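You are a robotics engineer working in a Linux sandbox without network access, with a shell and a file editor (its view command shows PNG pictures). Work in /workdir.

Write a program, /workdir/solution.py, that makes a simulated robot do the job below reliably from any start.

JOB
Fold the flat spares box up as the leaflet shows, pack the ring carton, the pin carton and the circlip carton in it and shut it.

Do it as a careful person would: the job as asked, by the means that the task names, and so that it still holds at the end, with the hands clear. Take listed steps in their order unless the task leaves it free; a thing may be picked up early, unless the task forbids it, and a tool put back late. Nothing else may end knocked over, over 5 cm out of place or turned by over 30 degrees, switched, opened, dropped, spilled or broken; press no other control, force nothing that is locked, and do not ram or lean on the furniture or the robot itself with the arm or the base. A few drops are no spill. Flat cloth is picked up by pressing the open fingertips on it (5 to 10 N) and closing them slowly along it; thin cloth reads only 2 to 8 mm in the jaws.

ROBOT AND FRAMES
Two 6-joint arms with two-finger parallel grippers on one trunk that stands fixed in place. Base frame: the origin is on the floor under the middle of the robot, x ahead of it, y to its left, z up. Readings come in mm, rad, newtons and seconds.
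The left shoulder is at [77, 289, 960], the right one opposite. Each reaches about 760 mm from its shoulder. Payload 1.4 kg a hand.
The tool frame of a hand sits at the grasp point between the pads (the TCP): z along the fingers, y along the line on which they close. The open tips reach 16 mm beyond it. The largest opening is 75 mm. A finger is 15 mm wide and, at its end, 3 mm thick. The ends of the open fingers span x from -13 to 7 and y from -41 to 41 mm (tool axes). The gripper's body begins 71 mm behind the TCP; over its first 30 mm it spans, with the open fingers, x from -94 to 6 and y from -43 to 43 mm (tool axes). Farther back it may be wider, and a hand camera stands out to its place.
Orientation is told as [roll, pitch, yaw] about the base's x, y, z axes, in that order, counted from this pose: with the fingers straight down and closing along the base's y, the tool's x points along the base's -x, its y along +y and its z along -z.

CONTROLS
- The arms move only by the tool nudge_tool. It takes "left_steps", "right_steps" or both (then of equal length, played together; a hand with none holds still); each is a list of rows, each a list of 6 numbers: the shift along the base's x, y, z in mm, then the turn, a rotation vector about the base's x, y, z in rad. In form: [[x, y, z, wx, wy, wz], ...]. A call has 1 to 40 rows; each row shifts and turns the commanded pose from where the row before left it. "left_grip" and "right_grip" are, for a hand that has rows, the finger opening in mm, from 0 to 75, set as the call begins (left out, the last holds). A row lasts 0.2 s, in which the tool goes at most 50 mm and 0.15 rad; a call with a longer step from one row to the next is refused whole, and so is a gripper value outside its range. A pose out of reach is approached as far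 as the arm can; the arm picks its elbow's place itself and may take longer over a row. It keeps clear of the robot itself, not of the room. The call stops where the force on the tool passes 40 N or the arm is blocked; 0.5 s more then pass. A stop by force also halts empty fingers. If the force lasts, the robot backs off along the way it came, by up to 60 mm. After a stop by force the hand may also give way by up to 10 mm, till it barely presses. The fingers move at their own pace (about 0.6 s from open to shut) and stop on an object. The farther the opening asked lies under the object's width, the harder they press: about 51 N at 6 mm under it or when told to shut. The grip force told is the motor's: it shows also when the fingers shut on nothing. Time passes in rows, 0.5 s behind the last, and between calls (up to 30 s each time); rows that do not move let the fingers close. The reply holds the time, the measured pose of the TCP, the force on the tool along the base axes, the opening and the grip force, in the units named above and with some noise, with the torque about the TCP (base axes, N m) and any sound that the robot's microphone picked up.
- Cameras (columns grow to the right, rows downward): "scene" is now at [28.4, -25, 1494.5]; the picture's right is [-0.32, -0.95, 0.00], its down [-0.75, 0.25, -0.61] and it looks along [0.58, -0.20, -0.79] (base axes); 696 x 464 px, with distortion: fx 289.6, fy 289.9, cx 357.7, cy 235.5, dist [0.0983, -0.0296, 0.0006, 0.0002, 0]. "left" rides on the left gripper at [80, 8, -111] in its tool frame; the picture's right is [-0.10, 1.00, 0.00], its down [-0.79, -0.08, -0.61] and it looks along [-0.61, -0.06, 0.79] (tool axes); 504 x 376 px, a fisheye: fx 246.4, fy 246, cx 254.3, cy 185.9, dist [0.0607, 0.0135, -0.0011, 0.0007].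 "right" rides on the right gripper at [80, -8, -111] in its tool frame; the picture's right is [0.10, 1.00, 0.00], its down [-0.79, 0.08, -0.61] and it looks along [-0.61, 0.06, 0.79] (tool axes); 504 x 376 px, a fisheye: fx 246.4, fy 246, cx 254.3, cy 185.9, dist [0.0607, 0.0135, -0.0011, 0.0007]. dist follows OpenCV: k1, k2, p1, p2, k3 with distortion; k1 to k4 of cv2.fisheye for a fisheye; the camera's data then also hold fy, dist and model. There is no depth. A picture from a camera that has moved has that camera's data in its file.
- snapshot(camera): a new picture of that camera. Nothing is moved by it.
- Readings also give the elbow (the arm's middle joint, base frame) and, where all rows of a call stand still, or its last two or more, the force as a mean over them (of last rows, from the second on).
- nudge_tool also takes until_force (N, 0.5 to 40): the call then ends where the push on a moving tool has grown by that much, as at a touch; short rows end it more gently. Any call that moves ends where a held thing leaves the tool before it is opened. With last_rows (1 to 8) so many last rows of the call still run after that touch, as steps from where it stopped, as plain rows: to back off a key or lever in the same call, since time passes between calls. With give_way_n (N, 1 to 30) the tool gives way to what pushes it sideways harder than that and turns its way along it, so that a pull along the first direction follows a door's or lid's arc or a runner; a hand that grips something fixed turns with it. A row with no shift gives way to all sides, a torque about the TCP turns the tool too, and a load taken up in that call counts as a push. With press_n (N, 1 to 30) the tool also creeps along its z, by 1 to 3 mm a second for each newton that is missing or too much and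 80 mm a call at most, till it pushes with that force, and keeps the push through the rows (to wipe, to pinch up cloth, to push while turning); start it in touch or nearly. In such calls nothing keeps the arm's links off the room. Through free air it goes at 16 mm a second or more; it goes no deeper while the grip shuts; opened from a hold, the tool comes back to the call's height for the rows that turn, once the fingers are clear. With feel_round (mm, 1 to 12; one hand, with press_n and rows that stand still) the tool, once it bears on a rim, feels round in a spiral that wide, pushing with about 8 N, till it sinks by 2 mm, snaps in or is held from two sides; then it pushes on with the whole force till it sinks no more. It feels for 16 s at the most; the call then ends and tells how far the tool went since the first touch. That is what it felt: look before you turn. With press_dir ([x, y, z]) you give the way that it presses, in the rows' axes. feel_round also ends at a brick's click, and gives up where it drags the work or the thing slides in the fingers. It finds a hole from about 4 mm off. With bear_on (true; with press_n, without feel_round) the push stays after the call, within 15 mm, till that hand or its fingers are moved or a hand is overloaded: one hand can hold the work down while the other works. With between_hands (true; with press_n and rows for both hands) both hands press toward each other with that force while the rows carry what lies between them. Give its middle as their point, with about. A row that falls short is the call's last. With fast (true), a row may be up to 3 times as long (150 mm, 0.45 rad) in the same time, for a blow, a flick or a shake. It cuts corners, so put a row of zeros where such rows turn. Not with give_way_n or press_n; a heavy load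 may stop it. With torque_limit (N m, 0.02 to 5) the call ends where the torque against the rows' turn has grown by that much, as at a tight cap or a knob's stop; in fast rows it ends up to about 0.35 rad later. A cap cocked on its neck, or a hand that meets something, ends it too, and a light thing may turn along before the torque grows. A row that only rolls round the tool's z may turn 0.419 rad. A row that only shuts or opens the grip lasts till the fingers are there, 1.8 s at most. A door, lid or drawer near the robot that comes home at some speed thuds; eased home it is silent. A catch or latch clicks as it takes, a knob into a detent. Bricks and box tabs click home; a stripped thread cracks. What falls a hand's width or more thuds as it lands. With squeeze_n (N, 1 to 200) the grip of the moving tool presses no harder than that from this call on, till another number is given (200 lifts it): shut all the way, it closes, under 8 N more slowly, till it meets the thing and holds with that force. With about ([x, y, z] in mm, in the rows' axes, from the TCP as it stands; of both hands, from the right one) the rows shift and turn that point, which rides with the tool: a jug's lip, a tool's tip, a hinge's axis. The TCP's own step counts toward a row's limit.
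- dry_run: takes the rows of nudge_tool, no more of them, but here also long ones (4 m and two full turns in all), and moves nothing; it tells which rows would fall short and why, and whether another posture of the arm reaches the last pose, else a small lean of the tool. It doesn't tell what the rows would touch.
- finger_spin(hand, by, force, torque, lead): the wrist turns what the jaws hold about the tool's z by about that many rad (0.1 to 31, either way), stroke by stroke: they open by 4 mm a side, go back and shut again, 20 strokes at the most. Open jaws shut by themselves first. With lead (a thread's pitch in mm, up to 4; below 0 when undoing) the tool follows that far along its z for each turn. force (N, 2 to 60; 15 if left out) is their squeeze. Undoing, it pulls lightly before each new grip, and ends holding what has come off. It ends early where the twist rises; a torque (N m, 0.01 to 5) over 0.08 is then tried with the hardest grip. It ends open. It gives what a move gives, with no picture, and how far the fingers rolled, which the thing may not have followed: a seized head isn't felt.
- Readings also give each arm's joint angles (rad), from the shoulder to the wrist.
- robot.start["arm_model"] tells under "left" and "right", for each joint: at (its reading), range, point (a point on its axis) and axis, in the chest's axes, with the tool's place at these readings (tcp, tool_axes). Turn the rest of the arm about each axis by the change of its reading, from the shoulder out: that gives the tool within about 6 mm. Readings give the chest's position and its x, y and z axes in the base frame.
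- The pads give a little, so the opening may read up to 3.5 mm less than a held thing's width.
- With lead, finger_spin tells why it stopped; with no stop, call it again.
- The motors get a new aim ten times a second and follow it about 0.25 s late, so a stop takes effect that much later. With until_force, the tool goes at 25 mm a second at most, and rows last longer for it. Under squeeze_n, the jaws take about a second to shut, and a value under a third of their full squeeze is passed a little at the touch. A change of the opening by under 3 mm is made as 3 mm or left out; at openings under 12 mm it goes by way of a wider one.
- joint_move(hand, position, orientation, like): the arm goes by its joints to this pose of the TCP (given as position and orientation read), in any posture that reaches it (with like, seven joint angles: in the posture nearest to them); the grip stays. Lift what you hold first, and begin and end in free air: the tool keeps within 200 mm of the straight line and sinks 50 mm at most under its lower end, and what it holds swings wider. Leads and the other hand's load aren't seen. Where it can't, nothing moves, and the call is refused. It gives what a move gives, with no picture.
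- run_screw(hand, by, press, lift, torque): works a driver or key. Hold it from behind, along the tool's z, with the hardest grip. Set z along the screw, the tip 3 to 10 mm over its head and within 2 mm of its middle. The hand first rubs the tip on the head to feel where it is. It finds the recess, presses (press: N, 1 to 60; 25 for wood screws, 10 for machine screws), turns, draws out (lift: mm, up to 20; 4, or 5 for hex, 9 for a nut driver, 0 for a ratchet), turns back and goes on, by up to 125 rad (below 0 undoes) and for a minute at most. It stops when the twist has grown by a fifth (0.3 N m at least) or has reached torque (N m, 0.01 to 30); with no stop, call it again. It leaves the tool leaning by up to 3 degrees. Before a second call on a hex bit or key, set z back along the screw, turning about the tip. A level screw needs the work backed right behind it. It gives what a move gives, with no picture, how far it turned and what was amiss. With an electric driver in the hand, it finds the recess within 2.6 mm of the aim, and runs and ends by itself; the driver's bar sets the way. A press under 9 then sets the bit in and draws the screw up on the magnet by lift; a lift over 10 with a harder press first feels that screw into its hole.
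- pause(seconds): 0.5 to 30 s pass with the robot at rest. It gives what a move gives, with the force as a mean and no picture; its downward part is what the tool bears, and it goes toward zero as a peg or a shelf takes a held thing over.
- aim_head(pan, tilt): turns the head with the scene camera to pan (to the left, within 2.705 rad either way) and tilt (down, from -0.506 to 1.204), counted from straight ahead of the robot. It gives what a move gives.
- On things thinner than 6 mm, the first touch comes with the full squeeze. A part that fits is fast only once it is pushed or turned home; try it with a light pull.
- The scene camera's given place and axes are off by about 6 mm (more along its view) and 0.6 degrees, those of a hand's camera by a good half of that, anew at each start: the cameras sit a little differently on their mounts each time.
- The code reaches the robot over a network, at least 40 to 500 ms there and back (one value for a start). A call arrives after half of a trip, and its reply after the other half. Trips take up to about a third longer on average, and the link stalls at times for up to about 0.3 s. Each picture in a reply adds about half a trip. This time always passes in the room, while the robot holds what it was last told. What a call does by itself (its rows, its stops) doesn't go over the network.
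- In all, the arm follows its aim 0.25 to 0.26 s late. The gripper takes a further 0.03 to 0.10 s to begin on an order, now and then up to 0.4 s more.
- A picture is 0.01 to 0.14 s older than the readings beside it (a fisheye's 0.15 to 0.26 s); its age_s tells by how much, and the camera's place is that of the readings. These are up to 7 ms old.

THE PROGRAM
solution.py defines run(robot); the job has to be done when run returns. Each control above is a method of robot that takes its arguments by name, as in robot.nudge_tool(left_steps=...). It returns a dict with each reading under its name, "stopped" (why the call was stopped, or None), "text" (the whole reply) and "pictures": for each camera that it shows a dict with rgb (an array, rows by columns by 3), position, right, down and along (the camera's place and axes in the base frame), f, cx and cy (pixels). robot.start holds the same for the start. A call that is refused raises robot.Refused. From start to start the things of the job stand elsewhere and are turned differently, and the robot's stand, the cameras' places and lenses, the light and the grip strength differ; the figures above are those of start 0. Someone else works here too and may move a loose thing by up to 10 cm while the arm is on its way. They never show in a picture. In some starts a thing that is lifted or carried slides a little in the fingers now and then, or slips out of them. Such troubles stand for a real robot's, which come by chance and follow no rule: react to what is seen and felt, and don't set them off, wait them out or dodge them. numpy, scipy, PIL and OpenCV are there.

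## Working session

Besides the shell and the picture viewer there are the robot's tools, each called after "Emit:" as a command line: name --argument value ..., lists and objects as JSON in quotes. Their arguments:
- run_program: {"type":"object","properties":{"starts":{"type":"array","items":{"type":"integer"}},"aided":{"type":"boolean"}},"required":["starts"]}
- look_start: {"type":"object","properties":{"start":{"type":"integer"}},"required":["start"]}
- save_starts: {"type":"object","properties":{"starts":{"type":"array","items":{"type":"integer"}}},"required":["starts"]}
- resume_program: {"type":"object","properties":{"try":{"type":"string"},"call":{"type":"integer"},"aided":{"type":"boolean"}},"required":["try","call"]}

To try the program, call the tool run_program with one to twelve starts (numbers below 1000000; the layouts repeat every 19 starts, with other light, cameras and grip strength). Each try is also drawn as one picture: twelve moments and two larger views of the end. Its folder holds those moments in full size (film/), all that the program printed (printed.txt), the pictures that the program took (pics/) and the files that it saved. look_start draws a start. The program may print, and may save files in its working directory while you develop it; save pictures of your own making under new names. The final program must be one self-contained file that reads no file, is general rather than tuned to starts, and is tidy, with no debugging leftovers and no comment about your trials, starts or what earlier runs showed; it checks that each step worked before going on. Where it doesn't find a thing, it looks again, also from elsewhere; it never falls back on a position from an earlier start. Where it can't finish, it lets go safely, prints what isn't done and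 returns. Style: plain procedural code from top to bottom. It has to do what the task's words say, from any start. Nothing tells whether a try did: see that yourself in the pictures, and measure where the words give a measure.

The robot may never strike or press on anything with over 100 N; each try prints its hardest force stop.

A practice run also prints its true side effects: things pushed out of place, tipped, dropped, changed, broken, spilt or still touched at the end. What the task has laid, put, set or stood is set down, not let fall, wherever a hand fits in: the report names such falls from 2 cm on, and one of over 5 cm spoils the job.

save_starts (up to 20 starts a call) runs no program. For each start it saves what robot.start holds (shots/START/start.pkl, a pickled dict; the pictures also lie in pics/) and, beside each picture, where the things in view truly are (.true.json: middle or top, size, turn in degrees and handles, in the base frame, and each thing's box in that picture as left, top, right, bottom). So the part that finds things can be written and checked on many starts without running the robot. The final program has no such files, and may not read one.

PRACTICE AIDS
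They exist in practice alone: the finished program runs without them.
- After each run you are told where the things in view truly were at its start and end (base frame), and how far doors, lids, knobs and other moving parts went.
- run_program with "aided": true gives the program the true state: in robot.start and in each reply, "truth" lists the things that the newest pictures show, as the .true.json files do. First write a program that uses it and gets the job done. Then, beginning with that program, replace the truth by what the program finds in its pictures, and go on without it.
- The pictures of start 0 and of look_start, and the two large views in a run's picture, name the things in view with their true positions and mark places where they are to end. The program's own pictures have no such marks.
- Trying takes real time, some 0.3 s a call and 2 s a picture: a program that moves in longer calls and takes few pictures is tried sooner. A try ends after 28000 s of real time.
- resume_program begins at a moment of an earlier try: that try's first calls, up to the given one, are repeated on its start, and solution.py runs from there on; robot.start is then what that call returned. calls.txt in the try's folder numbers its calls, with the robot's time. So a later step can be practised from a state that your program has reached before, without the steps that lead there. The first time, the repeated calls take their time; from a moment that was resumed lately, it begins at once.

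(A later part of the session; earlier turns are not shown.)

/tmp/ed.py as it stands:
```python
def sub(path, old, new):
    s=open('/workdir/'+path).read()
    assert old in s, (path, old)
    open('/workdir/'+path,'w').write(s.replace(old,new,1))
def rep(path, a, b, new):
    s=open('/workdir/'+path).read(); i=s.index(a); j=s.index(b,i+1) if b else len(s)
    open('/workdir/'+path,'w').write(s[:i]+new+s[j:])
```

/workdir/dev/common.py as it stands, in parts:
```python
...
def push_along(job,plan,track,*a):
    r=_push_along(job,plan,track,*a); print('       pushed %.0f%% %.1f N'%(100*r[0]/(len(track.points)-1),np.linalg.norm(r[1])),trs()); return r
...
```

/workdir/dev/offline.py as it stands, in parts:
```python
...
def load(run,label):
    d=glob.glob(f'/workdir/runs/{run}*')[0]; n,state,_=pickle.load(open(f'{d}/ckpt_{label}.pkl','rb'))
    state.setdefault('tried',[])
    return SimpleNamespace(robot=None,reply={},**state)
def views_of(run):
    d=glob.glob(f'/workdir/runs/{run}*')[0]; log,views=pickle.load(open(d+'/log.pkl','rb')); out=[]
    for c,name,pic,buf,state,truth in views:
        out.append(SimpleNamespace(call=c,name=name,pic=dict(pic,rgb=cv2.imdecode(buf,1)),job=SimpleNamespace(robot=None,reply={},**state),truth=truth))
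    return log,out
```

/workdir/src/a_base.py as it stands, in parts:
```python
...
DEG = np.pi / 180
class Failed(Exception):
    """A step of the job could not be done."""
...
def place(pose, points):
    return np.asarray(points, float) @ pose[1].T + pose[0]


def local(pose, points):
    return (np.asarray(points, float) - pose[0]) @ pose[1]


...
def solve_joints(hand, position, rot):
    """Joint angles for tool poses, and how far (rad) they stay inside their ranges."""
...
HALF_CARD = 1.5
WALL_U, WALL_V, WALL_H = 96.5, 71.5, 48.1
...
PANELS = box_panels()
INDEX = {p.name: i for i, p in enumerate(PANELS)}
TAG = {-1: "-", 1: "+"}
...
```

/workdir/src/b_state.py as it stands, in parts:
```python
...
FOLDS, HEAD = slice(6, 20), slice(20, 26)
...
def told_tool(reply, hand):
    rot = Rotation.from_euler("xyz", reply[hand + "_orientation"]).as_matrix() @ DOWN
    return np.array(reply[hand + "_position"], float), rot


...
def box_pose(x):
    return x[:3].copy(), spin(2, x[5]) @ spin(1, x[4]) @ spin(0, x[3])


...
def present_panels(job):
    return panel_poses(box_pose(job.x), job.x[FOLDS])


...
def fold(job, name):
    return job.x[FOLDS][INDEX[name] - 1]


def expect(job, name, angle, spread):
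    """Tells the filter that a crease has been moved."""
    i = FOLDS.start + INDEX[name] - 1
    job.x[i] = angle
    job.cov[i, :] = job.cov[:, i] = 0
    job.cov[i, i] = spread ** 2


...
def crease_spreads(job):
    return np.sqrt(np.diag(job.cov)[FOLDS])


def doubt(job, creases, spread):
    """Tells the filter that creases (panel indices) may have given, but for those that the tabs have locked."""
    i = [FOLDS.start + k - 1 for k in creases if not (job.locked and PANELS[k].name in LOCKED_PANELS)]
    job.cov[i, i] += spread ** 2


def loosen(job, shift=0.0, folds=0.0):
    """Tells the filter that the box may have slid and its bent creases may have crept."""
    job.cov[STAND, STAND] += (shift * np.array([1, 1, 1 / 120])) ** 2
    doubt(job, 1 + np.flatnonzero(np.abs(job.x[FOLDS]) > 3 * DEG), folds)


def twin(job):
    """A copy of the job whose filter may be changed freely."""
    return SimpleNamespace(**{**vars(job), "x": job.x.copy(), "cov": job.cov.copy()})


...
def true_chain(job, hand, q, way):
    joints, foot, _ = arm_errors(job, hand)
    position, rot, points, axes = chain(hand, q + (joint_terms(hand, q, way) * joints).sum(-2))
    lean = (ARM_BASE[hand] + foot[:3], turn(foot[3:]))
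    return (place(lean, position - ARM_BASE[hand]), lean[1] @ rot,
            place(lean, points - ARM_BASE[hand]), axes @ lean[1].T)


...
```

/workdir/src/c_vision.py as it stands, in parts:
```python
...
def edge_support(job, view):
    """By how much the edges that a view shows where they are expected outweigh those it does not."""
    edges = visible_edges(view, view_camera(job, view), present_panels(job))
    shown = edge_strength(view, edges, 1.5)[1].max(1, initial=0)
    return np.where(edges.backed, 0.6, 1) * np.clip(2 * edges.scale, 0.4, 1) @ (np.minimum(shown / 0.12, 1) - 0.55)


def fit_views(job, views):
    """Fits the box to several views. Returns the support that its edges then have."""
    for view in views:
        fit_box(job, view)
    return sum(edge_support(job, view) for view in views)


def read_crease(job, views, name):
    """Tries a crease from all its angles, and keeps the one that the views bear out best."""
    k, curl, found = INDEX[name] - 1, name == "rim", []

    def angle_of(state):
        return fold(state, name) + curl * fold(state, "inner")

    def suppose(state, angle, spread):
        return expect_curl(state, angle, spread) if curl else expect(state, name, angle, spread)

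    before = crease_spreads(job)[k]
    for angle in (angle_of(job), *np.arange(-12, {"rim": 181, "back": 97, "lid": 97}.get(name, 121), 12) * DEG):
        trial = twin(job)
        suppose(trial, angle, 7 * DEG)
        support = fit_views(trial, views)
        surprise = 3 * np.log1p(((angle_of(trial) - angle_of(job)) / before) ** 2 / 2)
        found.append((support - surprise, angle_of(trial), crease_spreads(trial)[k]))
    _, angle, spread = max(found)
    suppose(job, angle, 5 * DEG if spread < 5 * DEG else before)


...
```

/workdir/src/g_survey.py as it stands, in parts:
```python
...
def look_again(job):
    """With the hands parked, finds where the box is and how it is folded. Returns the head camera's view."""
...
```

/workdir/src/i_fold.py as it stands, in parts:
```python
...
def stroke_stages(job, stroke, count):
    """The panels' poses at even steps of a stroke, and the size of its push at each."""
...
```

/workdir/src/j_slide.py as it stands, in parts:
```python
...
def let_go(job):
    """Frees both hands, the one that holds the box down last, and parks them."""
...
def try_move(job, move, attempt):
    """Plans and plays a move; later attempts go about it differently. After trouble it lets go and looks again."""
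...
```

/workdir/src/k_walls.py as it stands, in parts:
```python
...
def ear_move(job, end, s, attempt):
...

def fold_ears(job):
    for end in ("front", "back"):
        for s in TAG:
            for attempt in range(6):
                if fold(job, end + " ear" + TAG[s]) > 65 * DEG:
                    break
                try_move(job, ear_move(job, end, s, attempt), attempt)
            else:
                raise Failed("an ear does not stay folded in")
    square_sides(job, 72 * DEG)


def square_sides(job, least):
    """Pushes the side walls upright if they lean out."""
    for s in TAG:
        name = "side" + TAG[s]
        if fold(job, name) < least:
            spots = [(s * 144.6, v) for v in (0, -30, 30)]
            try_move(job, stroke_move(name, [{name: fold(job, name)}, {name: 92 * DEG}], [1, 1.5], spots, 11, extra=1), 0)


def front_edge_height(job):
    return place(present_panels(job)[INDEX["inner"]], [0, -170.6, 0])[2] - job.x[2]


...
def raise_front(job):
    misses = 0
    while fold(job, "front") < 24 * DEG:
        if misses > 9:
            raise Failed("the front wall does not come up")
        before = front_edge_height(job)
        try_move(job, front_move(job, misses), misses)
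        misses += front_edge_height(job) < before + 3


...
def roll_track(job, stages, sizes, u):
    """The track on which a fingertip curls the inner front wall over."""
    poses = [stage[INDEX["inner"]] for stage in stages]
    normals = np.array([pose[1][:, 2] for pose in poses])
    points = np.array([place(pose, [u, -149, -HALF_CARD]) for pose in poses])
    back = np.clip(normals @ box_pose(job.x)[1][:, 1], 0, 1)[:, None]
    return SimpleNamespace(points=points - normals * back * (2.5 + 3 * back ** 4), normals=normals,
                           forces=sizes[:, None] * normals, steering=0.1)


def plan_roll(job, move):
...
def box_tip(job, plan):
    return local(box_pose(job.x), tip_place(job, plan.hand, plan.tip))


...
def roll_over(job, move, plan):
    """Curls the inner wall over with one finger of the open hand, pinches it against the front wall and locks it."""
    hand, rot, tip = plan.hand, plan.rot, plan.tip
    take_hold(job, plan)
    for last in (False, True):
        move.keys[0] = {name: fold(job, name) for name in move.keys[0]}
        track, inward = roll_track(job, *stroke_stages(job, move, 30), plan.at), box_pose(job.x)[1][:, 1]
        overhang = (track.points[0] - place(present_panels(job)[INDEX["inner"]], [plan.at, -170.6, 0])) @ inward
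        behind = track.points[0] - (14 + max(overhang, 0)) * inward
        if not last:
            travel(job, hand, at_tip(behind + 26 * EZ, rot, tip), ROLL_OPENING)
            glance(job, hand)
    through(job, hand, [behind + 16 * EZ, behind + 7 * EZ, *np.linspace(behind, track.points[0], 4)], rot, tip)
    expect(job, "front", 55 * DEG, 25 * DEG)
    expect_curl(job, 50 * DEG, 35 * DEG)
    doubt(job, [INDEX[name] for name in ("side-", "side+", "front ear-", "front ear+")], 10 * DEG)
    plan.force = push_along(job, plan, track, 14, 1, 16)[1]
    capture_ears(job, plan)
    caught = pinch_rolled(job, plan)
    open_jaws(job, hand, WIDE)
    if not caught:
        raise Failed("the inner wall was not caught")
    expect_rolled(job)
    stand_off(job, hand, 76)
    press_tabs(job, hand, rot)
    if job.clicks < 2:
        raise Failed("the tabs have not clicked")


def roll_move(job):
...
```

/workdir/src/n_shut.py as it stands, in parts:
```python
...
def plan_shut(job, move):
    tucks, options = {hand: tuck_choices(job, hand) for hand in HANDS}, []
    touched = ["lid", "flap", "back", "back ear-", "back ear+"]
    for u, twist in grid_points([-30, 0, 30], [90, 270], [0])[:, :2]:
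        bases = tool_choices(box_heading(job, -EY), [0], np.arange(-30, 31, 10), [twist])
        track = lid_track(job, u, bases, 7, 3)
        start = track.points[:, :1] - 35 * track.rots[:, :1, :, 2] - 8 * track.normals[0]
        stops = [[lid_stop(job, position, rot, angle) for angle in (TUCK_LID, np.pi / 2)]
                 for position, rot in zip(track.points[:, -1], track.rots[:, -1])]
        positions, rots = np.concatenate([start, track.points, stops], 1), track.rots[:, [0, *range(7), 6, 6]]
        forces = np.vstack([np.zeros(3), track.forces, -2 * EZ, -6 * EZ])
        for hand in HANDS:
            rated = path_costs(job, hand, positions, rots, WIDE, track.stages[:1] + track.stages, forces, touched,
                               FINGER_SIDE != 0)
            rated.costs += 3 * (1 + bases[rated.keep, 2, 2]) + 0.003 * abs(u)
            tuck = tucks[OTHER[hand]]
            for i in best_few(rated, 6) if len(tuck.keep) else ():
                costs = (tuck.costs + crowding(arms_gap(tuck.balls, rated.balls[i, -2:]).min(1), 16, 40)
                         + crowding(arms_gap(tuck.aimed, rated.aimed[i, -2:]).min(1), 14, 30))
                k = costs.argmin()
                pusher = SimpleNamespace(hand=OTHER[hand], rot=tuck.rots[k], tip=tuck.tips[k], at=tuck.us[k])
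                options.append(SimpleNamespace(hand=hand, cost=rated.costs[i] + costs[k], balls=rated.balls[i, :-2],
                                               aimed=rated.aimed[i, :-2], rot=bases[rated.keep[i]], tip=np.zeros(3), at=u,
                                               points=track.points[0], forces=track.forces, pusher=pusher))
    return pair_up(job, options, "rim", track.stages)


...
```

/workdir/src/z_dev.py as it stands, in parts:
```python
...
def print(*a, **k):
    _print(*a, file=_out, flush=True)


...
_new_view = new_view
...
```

View /workdir/pic.png

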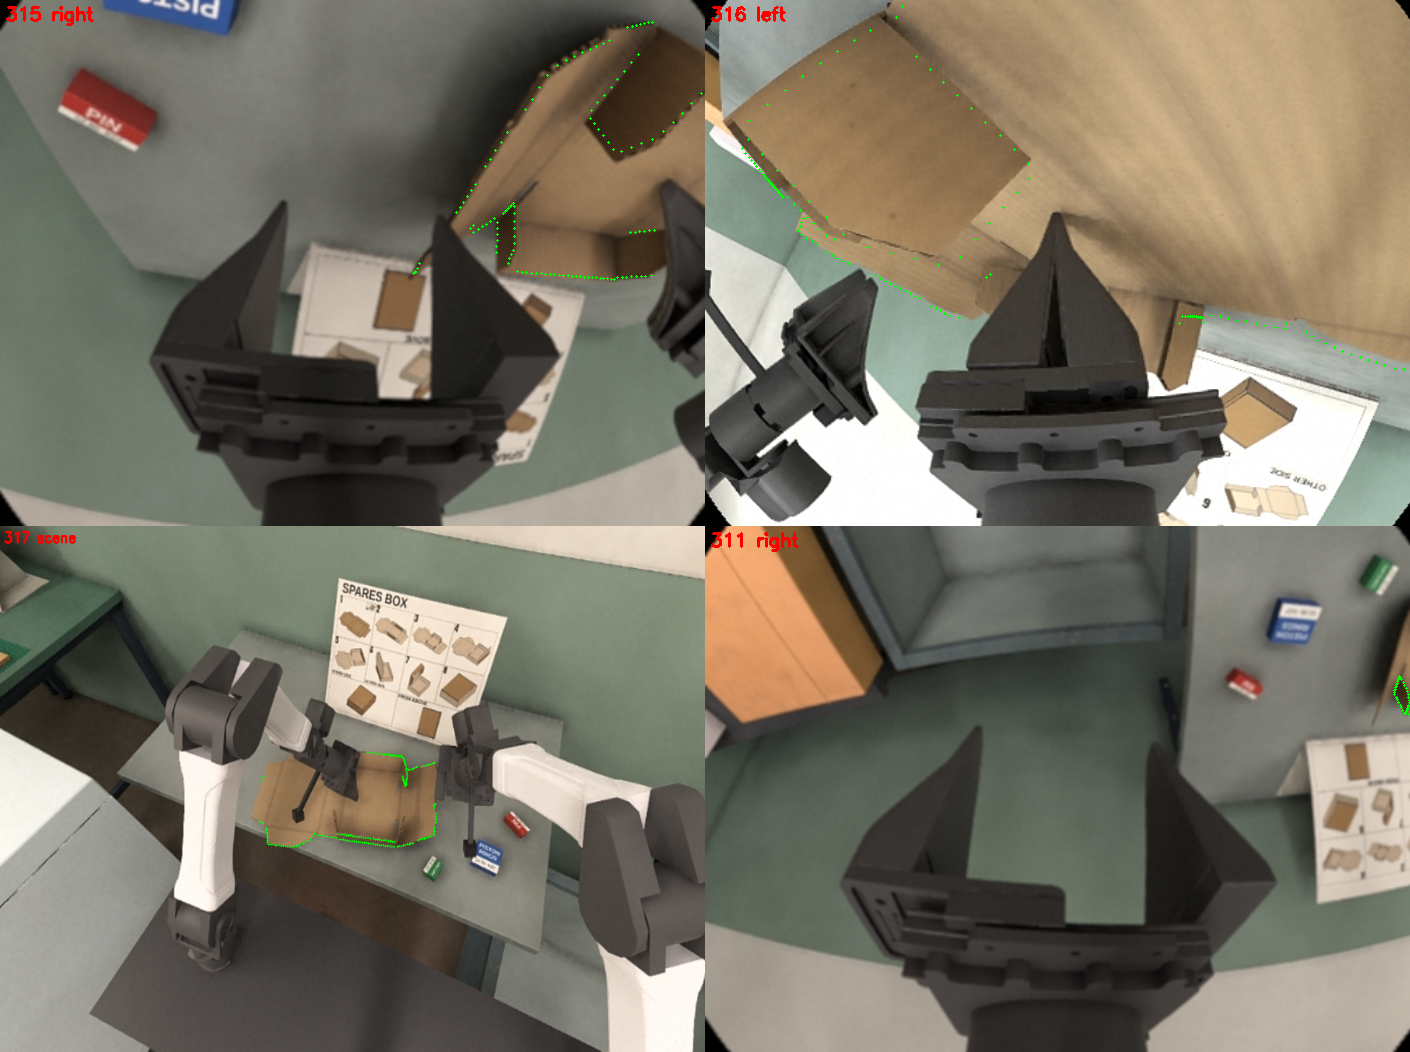

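```bash
cd /workdir; ./build.py all; python3 - <<'E'
exec(open('/workdir/dev/offline.py').read())
log,V=views_of('113_start98')
job=load('113_start98','311'); move=roll_move(job); plan=plan_roll(job,move)
print(plan.hand,plan.at,plan.tip,(job.x[FOLDS]/DEG).round())
v=[v for v in V if v.call==315][0]; job=v.job
views=[_new_view(u.job,u.name,u.pic) for u in V if 315<=u.call<=317]
loosen(job,0,0); x0=job.x.copy()
_read(job,views); print((job.x[FOLDS]/DEG).round(),(job.x-x0)[:6],[(u.fit.shown,u.fit.sought) for u in views])
move.keys[0] = {name: fold(job, name) for name in move.keys[0]}
track=roll_track(job, *stroke_stages(job, move, 30), plan.at); B=box_pose(job.x)
print(local(B,track.points[:5]), track.forces[:5]@B[1])
print('edge',local(B,place(present_panels(job)[INDEX['inner']],[plan.at,-170.6,0])))
for c,n,kw,r in log:
    if 314<=c<=322 and n!='snapshot':
        q=solve_joints('right',*told_tool(r,'right'))[0]; p,R=true_chain(job,'right',q,job.arms['right'].way)[:2]
        print(c,local(B,place((p,R),plan.tip)), np.array(r['right_wrist_force'])@B[1], r['right_grip_width'])
for u in V:
    if u.call in (311,315,317): print(u.call,{k:t.get('now') for k,t in u.truth.items() if 'now' in t})
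E
```

```text
right -12 [ 6. 33. 16.] [76. 77. 74. 72. 75. 75. 37.  1.  0.  0.  0. -0.  0.  0.]
[76. 77. 74. 72. 76. 75. 37.  3.  1.  0.  0. -0.  0.  0.] [-0.1 -0.5 -0.  -0.   0.   0. ] [(np.int64(35), np.int64(82)), (np.int64(90), np.int64(96)), (np.int64(122), np.int64(128))]
[[ -12.  -134.7   45.2]
 [ -12.  -131.8   49.1]
 [ -12.  -128.7   52.7]
 [ -12.  -125.4   56.2]
 [ -12.  -121.9   59.4]] [[-0.   0.3  0.4]
 [ 0.   0.5  0.5]
 [ 0.   0.6  0.5]
 [-0.   0.7  0.6]
 [ 0.   0.9  0.6]]
edge [ -12.  -148.8   61.9]
314 [ -13.8 -162.9   69.9] [-6.9 -3.7  0.2] 65.9
318 [ -16.7 -156.9   43.5] [-9.8 -8.6  2.3] 65.6
319 [ -16.1 -147.1   53.9] [-4.5 -6.5  1.8] 65.6
320 [ -12.6 -151.4   68.8] [-1.3  1.  -3.6] 65.9
321 [-12.  -61.7  56.2] [-8.9 -8.4  2.6] 66.2
322 [-11.4 -59.7  57.4] [-9.6 -9.7  2.5] 66.2
311 {'left lid wing': 0.1, 'left back ear': 72.0, 'lid flap': 0.0, 'lid': 0.0, 'back wall': -0.0, 'right back ear': 77.1, 'left side': 74.7, 'right lid wing': 0.2, 'left front ear': 76.4, 'right side': 74.6, 'right front ear': 75.6}
315 {'back wall': 0.0, 'inner wall': 1.3, 'right back ear': 77.1, 'left back ear': 72.0, 'wall top': 7.8, 'right side': 74.6, 'left side': 74.7, 'front wall': 34.2, 'lid': -0.0, 'left front ear': 76.4, 'right front ear': 75.6}
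317 {'back wall': 0.0, 'inner wall': 1.3, 'right back ear': 77.1, 'left back ear': 72.0, 'wall top': 7.8, 'right side': 74.6, 'left side': 74.7, 'front wall': 34.2, 'lid': -0.0, 'left front ear': 76.4, 'right front ear': 75.6}
```

```bash
cd /workdir; cat src/e_motion.py
```

```text
# ---------------------------------------------------------------- moving

ROW_SHIFT, ROW_TURN = 46.0, 0.14
MOST_LEAD = 84.0  # how far the motors' aim may lie beyond the hand before the arm counts as blocked


def lead_size(leads):
    """A lead counts for more if it is upward."""
    return np.linalg.norm(leads + 20 * EZ, axis=-1)


def lead_joints(job, hand, path):
    """Aims that make the joints follow path in spite of their friction, and the way each last went."""
    arm = job.arms[hand]
    lag = joint_lag(job, hand, path)
    play = arm_errors(job, hand)[0][5]
    before, way = arm.q + play * arm.way - JOINT_FLEX * joint_strain(job, hand), arm.way.copy()
    aims = []
    for q, dead in zip(path, lag):
        way = np.clip(way + (q - before) / 0.0015, -1, 1)
        aims.append(q + way * (dead - play))
        before = q
    return np.array(aims), way


def rows_for(hand, aims):
    """Splits each step between aims so that no row is too long. Returns the number of rows for each step."""
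    position, rot = chain(hand, aims)[:2]
    shift = np.linalg.norm(np.diff(position, axis=0), axis=1)
    angle = np.linalg.norm(turn_between(rot[:-1], rot[1:]), axis=1)
    return np.maximum(np.ceil(np.maximum(shift / ROW_SHIFT, angle / ROW_TURN) * 1.04), 1).astype(int)


def send(job, aims, grips=None, rest=0, **options):
    """Plays joint aims (the same number for each hand named). Returns why it stopped early, or None."""
    aims = {hand: np.vstack([job.arms[hand].aim, a, np.repeat(a[-1:], rest, 0)]) for hand, a in aims.items()}
    parts = np.max([rows_for(hand, a) for hand, a in aims.items()], 0)
    times = np.r_[0, np.concatenate([k + np.arange(1, n + 1) / n for k, n in enumerate(parts)])]
    for first in range(0, len(times) - 1, 40):
        call = dict(options)
        for hand in aims:
            some = between(aims[hand], times[first:first + 41])
            position, rot = chain(hand, some)[:2]
            rows = np.hstack([np.diff(position, axis=0), turn_between(rot[:-1], rot[1:])])
            call[hand + "_steps"] = rows.round(6).tolist()
            if first == 0 and grips and grips.get(hand) is not None:
                call[hand + "_grip"] = job.arms[hand].asked = float(grips[hand])
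            job.arms[hand].aim = some[-1]
        reply = job.robot.nudge_tool(**call)
        take_reply(job, reply)
        if reply["stopped"] or "out of reach" in reply["text"]:
            for hand in HANDS if reply["stopped"] else aims:
                job.arms[hand].aim, job.arms[hand].lost = job.arms[hand].q.copy(), 0.03
            return reply["stopped"] or "out of reach"
    return None


def within_lead(hand, q, aims, offsets, most=MOST_LEAD):
    """The aims with as much of the offsets as keeps them near enough to the joints q."""
    shares = np.linspace(1, 0, 26)[:, None, None]
    sizes = lead_size(chain(hand, aims + shares * offsets)[0] - chain(hand, q)[0])
    return aims + shares[np.argmax((sizes < most) | (shares[..., 0] == 0), 0), 0] * offsets


def follow(job, paths, grips=None, rest=0, free=False, pushes=None, beside=None, surge=0, **options):
    """Moves true hands through poses, one for each row. With free, nothing touches them at the end.

    Till the last rows, the pushes may take a lead that is greater by surge.
    """
    aims, ways, starts = dict(beside or {}), {}, {}
    for hand, (positions, rots) in paths.items():
        q, room = motor_joints(job, hand, positions, rots)
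        if room.min() < -0.03:
            raise Failed(f"the {hand} hand cannot reach where it is needed")
        aims[hand], ways[hand] = lead_joints(job, hand, q)
        if pushes and hand in pushes:
            most = MOST_LEAD + surge * np.clip(np.arange(len(q))[::-1] / 3, 0, 1)
            aims[hand] = within_lead(hand, q, aims[hand], push_offset(hand, q, pushes[hand]), most)
        aims[hand] = np.clip(aims[hand], JOINT_LOW + 0.005, JOINT_HIGH - 0.005)
        starts[hand] = np.vstack([job.arms[hand].q, q])
    stopped = send(job, aims, grips, rest, **options)
    for hand in paths:
        job.arms[hand].way = ways[hand]
        if free and not stopped:
            learn_lag(job, hand, starts[hand])
    return stopped


def learn_lag(job, hand, path):
    """After a free move, corrects the aim that the robot is thought to hold, by where the joints came to rest."""
    arm = job.arms[hand]
    went = np.array([(path[-1] - path[k]) * arm.way for k in range(max(len(path) - 4, 0), len(path) - 1)]).max(0)
    clear = went > 0.006 + 2 * (arm.lost > 0.01) * JOINT_LAG
    lag = joint_lag(job, hand, arm.q)
    miss = (arm.aim - arm.q - arm.way * lag) * clear
    gain = arm.lost ** 2 / (arm.lost ** 2 + 0.003 ** 2)
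    arm.aim = arm.aim - gain * miss
    arm.lag_scale = np.clip(arm.lag_scale + 0.08 * (1 - gain) * miss * arm.way / lag, 0.6, 1.6)
    arm.lost = np.hypot(np.sqrt(1 - gain * clear) * arm.lost, 0.0005)


def push_offset(hand, q, pushes):
    """How far beyond q the joints have to be aimed for the fingertips to press with these forces (N).

    Three more columns, if there are any, give a moment (N mm).
    """
    pushes = np.asarray(pushes, float)[..., None, :]
    position, rot, points, axes = chain(hand, q)
    torques = (np.cross(axes, (position + rot @ TIP)[..., None, :] - points) * pushes[..., :3]).sum(-1)
    if pushes.shape[-1] > 3:
        torques = torques + (axes * pushes[..., 3:]).sum(-1)
    return torques / 1000 * (1 / JOINT_STIFFNESS + JOINT_FLEX)


def line(start, end, step=25.0, tip=TIP, rows=None):
    """Poses from start (left out) to end that move the point tip along a straight line."""
    a, b = place(start, tip), place(end, tip)
    rotvec = turn_between(start[1], end[1])
    rows = rows or int(max(np.linalg.norm(b - a) / step, np.linalg.norm(rotvec) / min(step / 220, 0.11))) + 1
    share = np.arange(1, rows + 1)[:, None] / rows
    rots = turn(share * rotvec) @ start[1]
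    return a + share * (b - a) - rots @ tip, rots


def at_tip(point, rot, tip=TIP):
    return np.asarray(point, float) - rot @ tip, rot


def joined(*paths):
    return np.concatenate([p[0] for p in paths]), np.concatenate([p[1] for p in paths])


def settle(job, hand, pose, tip=TIP, within=1.2, tries=4):
    """Corrects a free hand till the point tip is where pose puts it."""
    for _ in range(tries):
        if np.linalg.norm(tip_place(job, hand, tip) - place(pose, tip)) < within:
            break
        follow(job, {hand: line(tool_pose(job, hand), pose, tip=tip, rows=1)}, free=True)


def slide(job, hand, pose, step=25.0, grip=None, tip=TIP, free=True, **options):
    return follow(job, {hand: line(tool_pose(job, hand), pose, step, tip)}, {hand: grip}, free=free, **options)


def through(job, hand, points, rot, tip, forces=None, brace=None, **options):
    """Takes the tool's point tip through points, one for each row, while the holding hand bears the forces brace."""
    points = np.asarray(points, float)
    path = (points - rot @ tip, np.broadcast_to(rot, (len(points), 3, 3)))
    helper, beside = job.arms[OTHER[hand]], {}
    if brace is not None and helper.holds is not None:
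        offsets = push_offset(OTHER[hand], helper.q, np.asarray(brace) * [-0.6, -0.6, 0])
        beside[OTHER[hand]] = within_lead(OTHER[hand], helper.q, helper.hold_aim, offsets, MOST_LEAD + 15)
    if follow(job, {hand: path}, pushes=None if forces is None else {hand: np.asarray(forces)}, beside=beside, **options):
        raise Failed(f"the {hand} hand was stopped at the box")


def wait(job, seconds):
    take_reply(job, job.robot.pause(seconds=seconds))


def shut_jaws(job, hand, squeeze):
    """Grips with a squeeze (N). Returns the opening."""
    arm = job.arms[hand]
    arm.gripping = True
    send(job, {hand: arm.aim[None]}, {hand: 0}, rest=8, squeeze_n=squeeze)
    return arm.opening


def open_jaws(job, hand, opening):
    arm = job.arms[hand]
    for _ in range(3):
        send(job, {hand: arm.aim[None]}, {hand: opening}, rest=2, squeeze_n=200)
        if arm.opening > opening - 6:
            arm.gripping, arm.load = False, None
            return
    raise Failed(f"the {hand} hand does not open")


def tool_choices(toward, tilts, leans, twists, sift=True):
    """Rotations whose fingertips tilt toward a heading and lean across it (degrees)."""
    tilt, lean, twist = grid_points(tilts, leans, twists).T * DEG
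    rots = spin(2, toward) @ spin(1, -tilt) @ spin(0, lean) @ spin(2, twist) @ DOWN
    return rots[rots[:, 2, 2] < -0.62] if sift else rots


def hand_rotation(heading, lean, lean_heading=None):
    """The fingers' tips lean toward lean_heading; upright, the camera looks toward heading."""
    lean_heading = heading if lean_heading is None else lean_heading
    return spin(2, lean_heading) @ spin(1, -np.asarray(lean)) @ spin(2, heading - np.asarray(lean_heading)) @ DOWN


def bearing(hand, point):
    return heading_of(point[:2] - ARM_BASE[hand][:2])


def park_pose(hand):
    side = np.sign(ARM_BASE[hand][1])
    return np.array([310.0, side * 380, 1040.0]), hand_rotation(side * 0.3, 0.33)
```

```bash
cd /workdir; cat > /tmp/e.py <<'E'
exec(open('/workdir/dev/ed.py').read())
sub('src/k_walls.py','''    points = np.array([place(pose, [u, -149, -HALF_CARD]) for pose in poses])
    back = np.clip(normals @ box_pose(job.x)[1][:, 1], 0, 1)[:, None]
    return SimpleNamespace(points=points - normals * back * (2.5 + 3 * back ** 4), normals=normals,
                           forces=sizes[:, None] * normals, steering=0.1)
''','''    points, edges = (np.array([place(pose, [u, v, -HALF_CARD]) for pose in poses]) for v in (-149, -170.6))
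    inward = box_pose(job.x)[1][:, 1]
    back, overhang = np.clip(normals @ inward, 0, 1)[:, None], np.maximum((points - edges) @ inward, 0)[:, None]
    return SimpleNamespace(points=points - normals * back * (2.5 + 3 * back ** 4) - overhang * inward, normals=normals,
                           forces=sizes[:, None] * normals, steering=0.1)
''')
sub('src/k_walls.py','''        track, inward = roll_track(job, *stroke_stages(job, move, 30), plan.at), box_pose(job.x)[1][:, 1]
        overhang = (track.points[0] - place(present_panels(job)[INDEX["inner"]], [plan.at, -170.6, 0])) @ inward
        behind = track.points[0] - (14 + max(overhang, 0)) * inward
''','''        track = roll_track(job, *stroke_stages(job, move, 30), plan.at)
        behind = track.points[0] - 14 * box_pose(job.x)[1][:, 1]
''')
sub('src/k_walls.py','''    plan.force = push_along(job, plan, track, 14, 1, 16)[1]
''','''    plan.force = push_along(job, plan, track, 14, 1, 19)[1]
    if box_tip(job, plan)[1] < -WALL_V - 4:
        raise Failed("the inner wall has not curled over")
''')
sub('src/k_walls.py','''    while fold(job, "front") < 24 * DEG:''','''    while fold(job, "front") < (24 if front_edge_height(job) < 50 else 12) * DEG:''')
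rep('src/k_walls.py','def fold_ears(job):','def square_sides','''def fold_ear(job, end, s):
    for attempt in range(6):
        if fold(job, end + " ear" + TAG[s]) > 65 * DEG:
            return
        try_move(job, ear_move(job, end, s, attempt), attempt)
    raise Failed("an ear does not stay folded in")


def fold_ears(job):
    ears = [INDEX[end + " ear" + TAG[s]] for end in ("front", "back") for s in TAG]
    for _ in range(3):
        for end in ("front", "back"):
            for s in TAG:
                fold_ear(job, end, s)
        square_sides(job, 72 * DEG)
        let_go(job)
        doubt(job, ears, 25 * DEG)
        look_again(job)
        if min(fold(job, PANELS[k].name) for k in ears) > 50 * DEG:
            return
    raise Failed("an ear does not stay folded in")


''')
sub('src/c_vision.py','''surprise = 3 * np.log1p(((angle_of(trial) - angle_of(job)) / before) ** 2 / 2)''','''surprise = ((angle_of(trial) - angle_of(job)) / before) ** 2 / 2''')
E
python3 /tmp/e.py; cat dev/ed.py; git diff --stat 2>/dev/null | tail -1; ./build.py all; cat > /tmp/t.py <<'E'
exec(open('/workdir/dev/offline.py').read())
log,V=views_of('113_start93')
V=[v for v in V if 70<=v.call<=72]; job=V[0].job
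views=[_new_view(u.job,u.name,u.pic) for u in V]
print((job.x[FOLDS]/DEG).round(),(crease_spreads(job)/DEG).round())
for a in range(-12,121,12):
    t=twin(job); expect(t,'side-',77*DEG,4*DEG); expect(t,'back ear-',a*DEG,7*DEG); s=fit_views(t,views); print(a,round(s,1),round(fold(t,'back ear-')/DEG),[round(edge_support(t,v),1) for v in views])
_read(job,views); print((job.x[FOLDS]/DEG).round())
E
python3 /tmp/t.py
```

```text
def sub(path, old, new):
    s=open('/workdir/'+path).read()
    assert old in s, (path, old)
    open('/workdir/'+path,'w').write(s.replace(old,new,1))
def rep(path, a, b, new):
    s=open('/workdir/'+path).read(); i=s.index(a); j=s.index(b,i+1) if b else len(s)
    open('/workdir/'+path,'w').write(s[:i]+new+s[j:])
[78.  0.  0. -0. -0.  0.  0.  0.  0.  0.  0. -0. -0.  0.] [18. 10. 10.  0.  0.  0.  0.  0.  0.  0.  0.  0.  0.  0.]
-12 86.5 -2 [np.float64(36.5), np.float64(41.9), np.float64(8.1)]
0 85.4 0 [np.float64(35.1), np.float64(41.8), np.float64(8.5)]
12 85.5 0 [np.float64(35.1), np.float64(41.8), np.float64(8.5)]
24 84.0 2 [np.float64(34.3), np.float64(40.0), np.float64(9.7)]
36 75.9 33 [np.float64(22.7), np.float64(41.3), np.float64(11.9)]
48 75.5 40 [np.float64(22.3), np.float64(41.3), np.float64(11.9)]
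60 74.2 60 [np.float64(20.9), np.float64(41.3), np.float64(11.9)]
72 75.7 81 [np.float64(22.5), np.float64(41.3), np.float64(11.9)]
84 78.3 88 [np.float64(25.1), np.float64(41.3), np.float64(11.9)]
96 78.4 96 [np.float64(26.3), np.float64(40.1), np.float64(11.9)]
108 77.1 108 [np.float64(26.3), np.float64(38.9), np.float64(11.9)]
120 76.7 122 [np.float64(26.3), np.float64(38.5), np.float64(11.9)]
[78. -2.  0. -0.  0.  0.  0.  0.  0.  0.  0. -0. -0.  0.]
```

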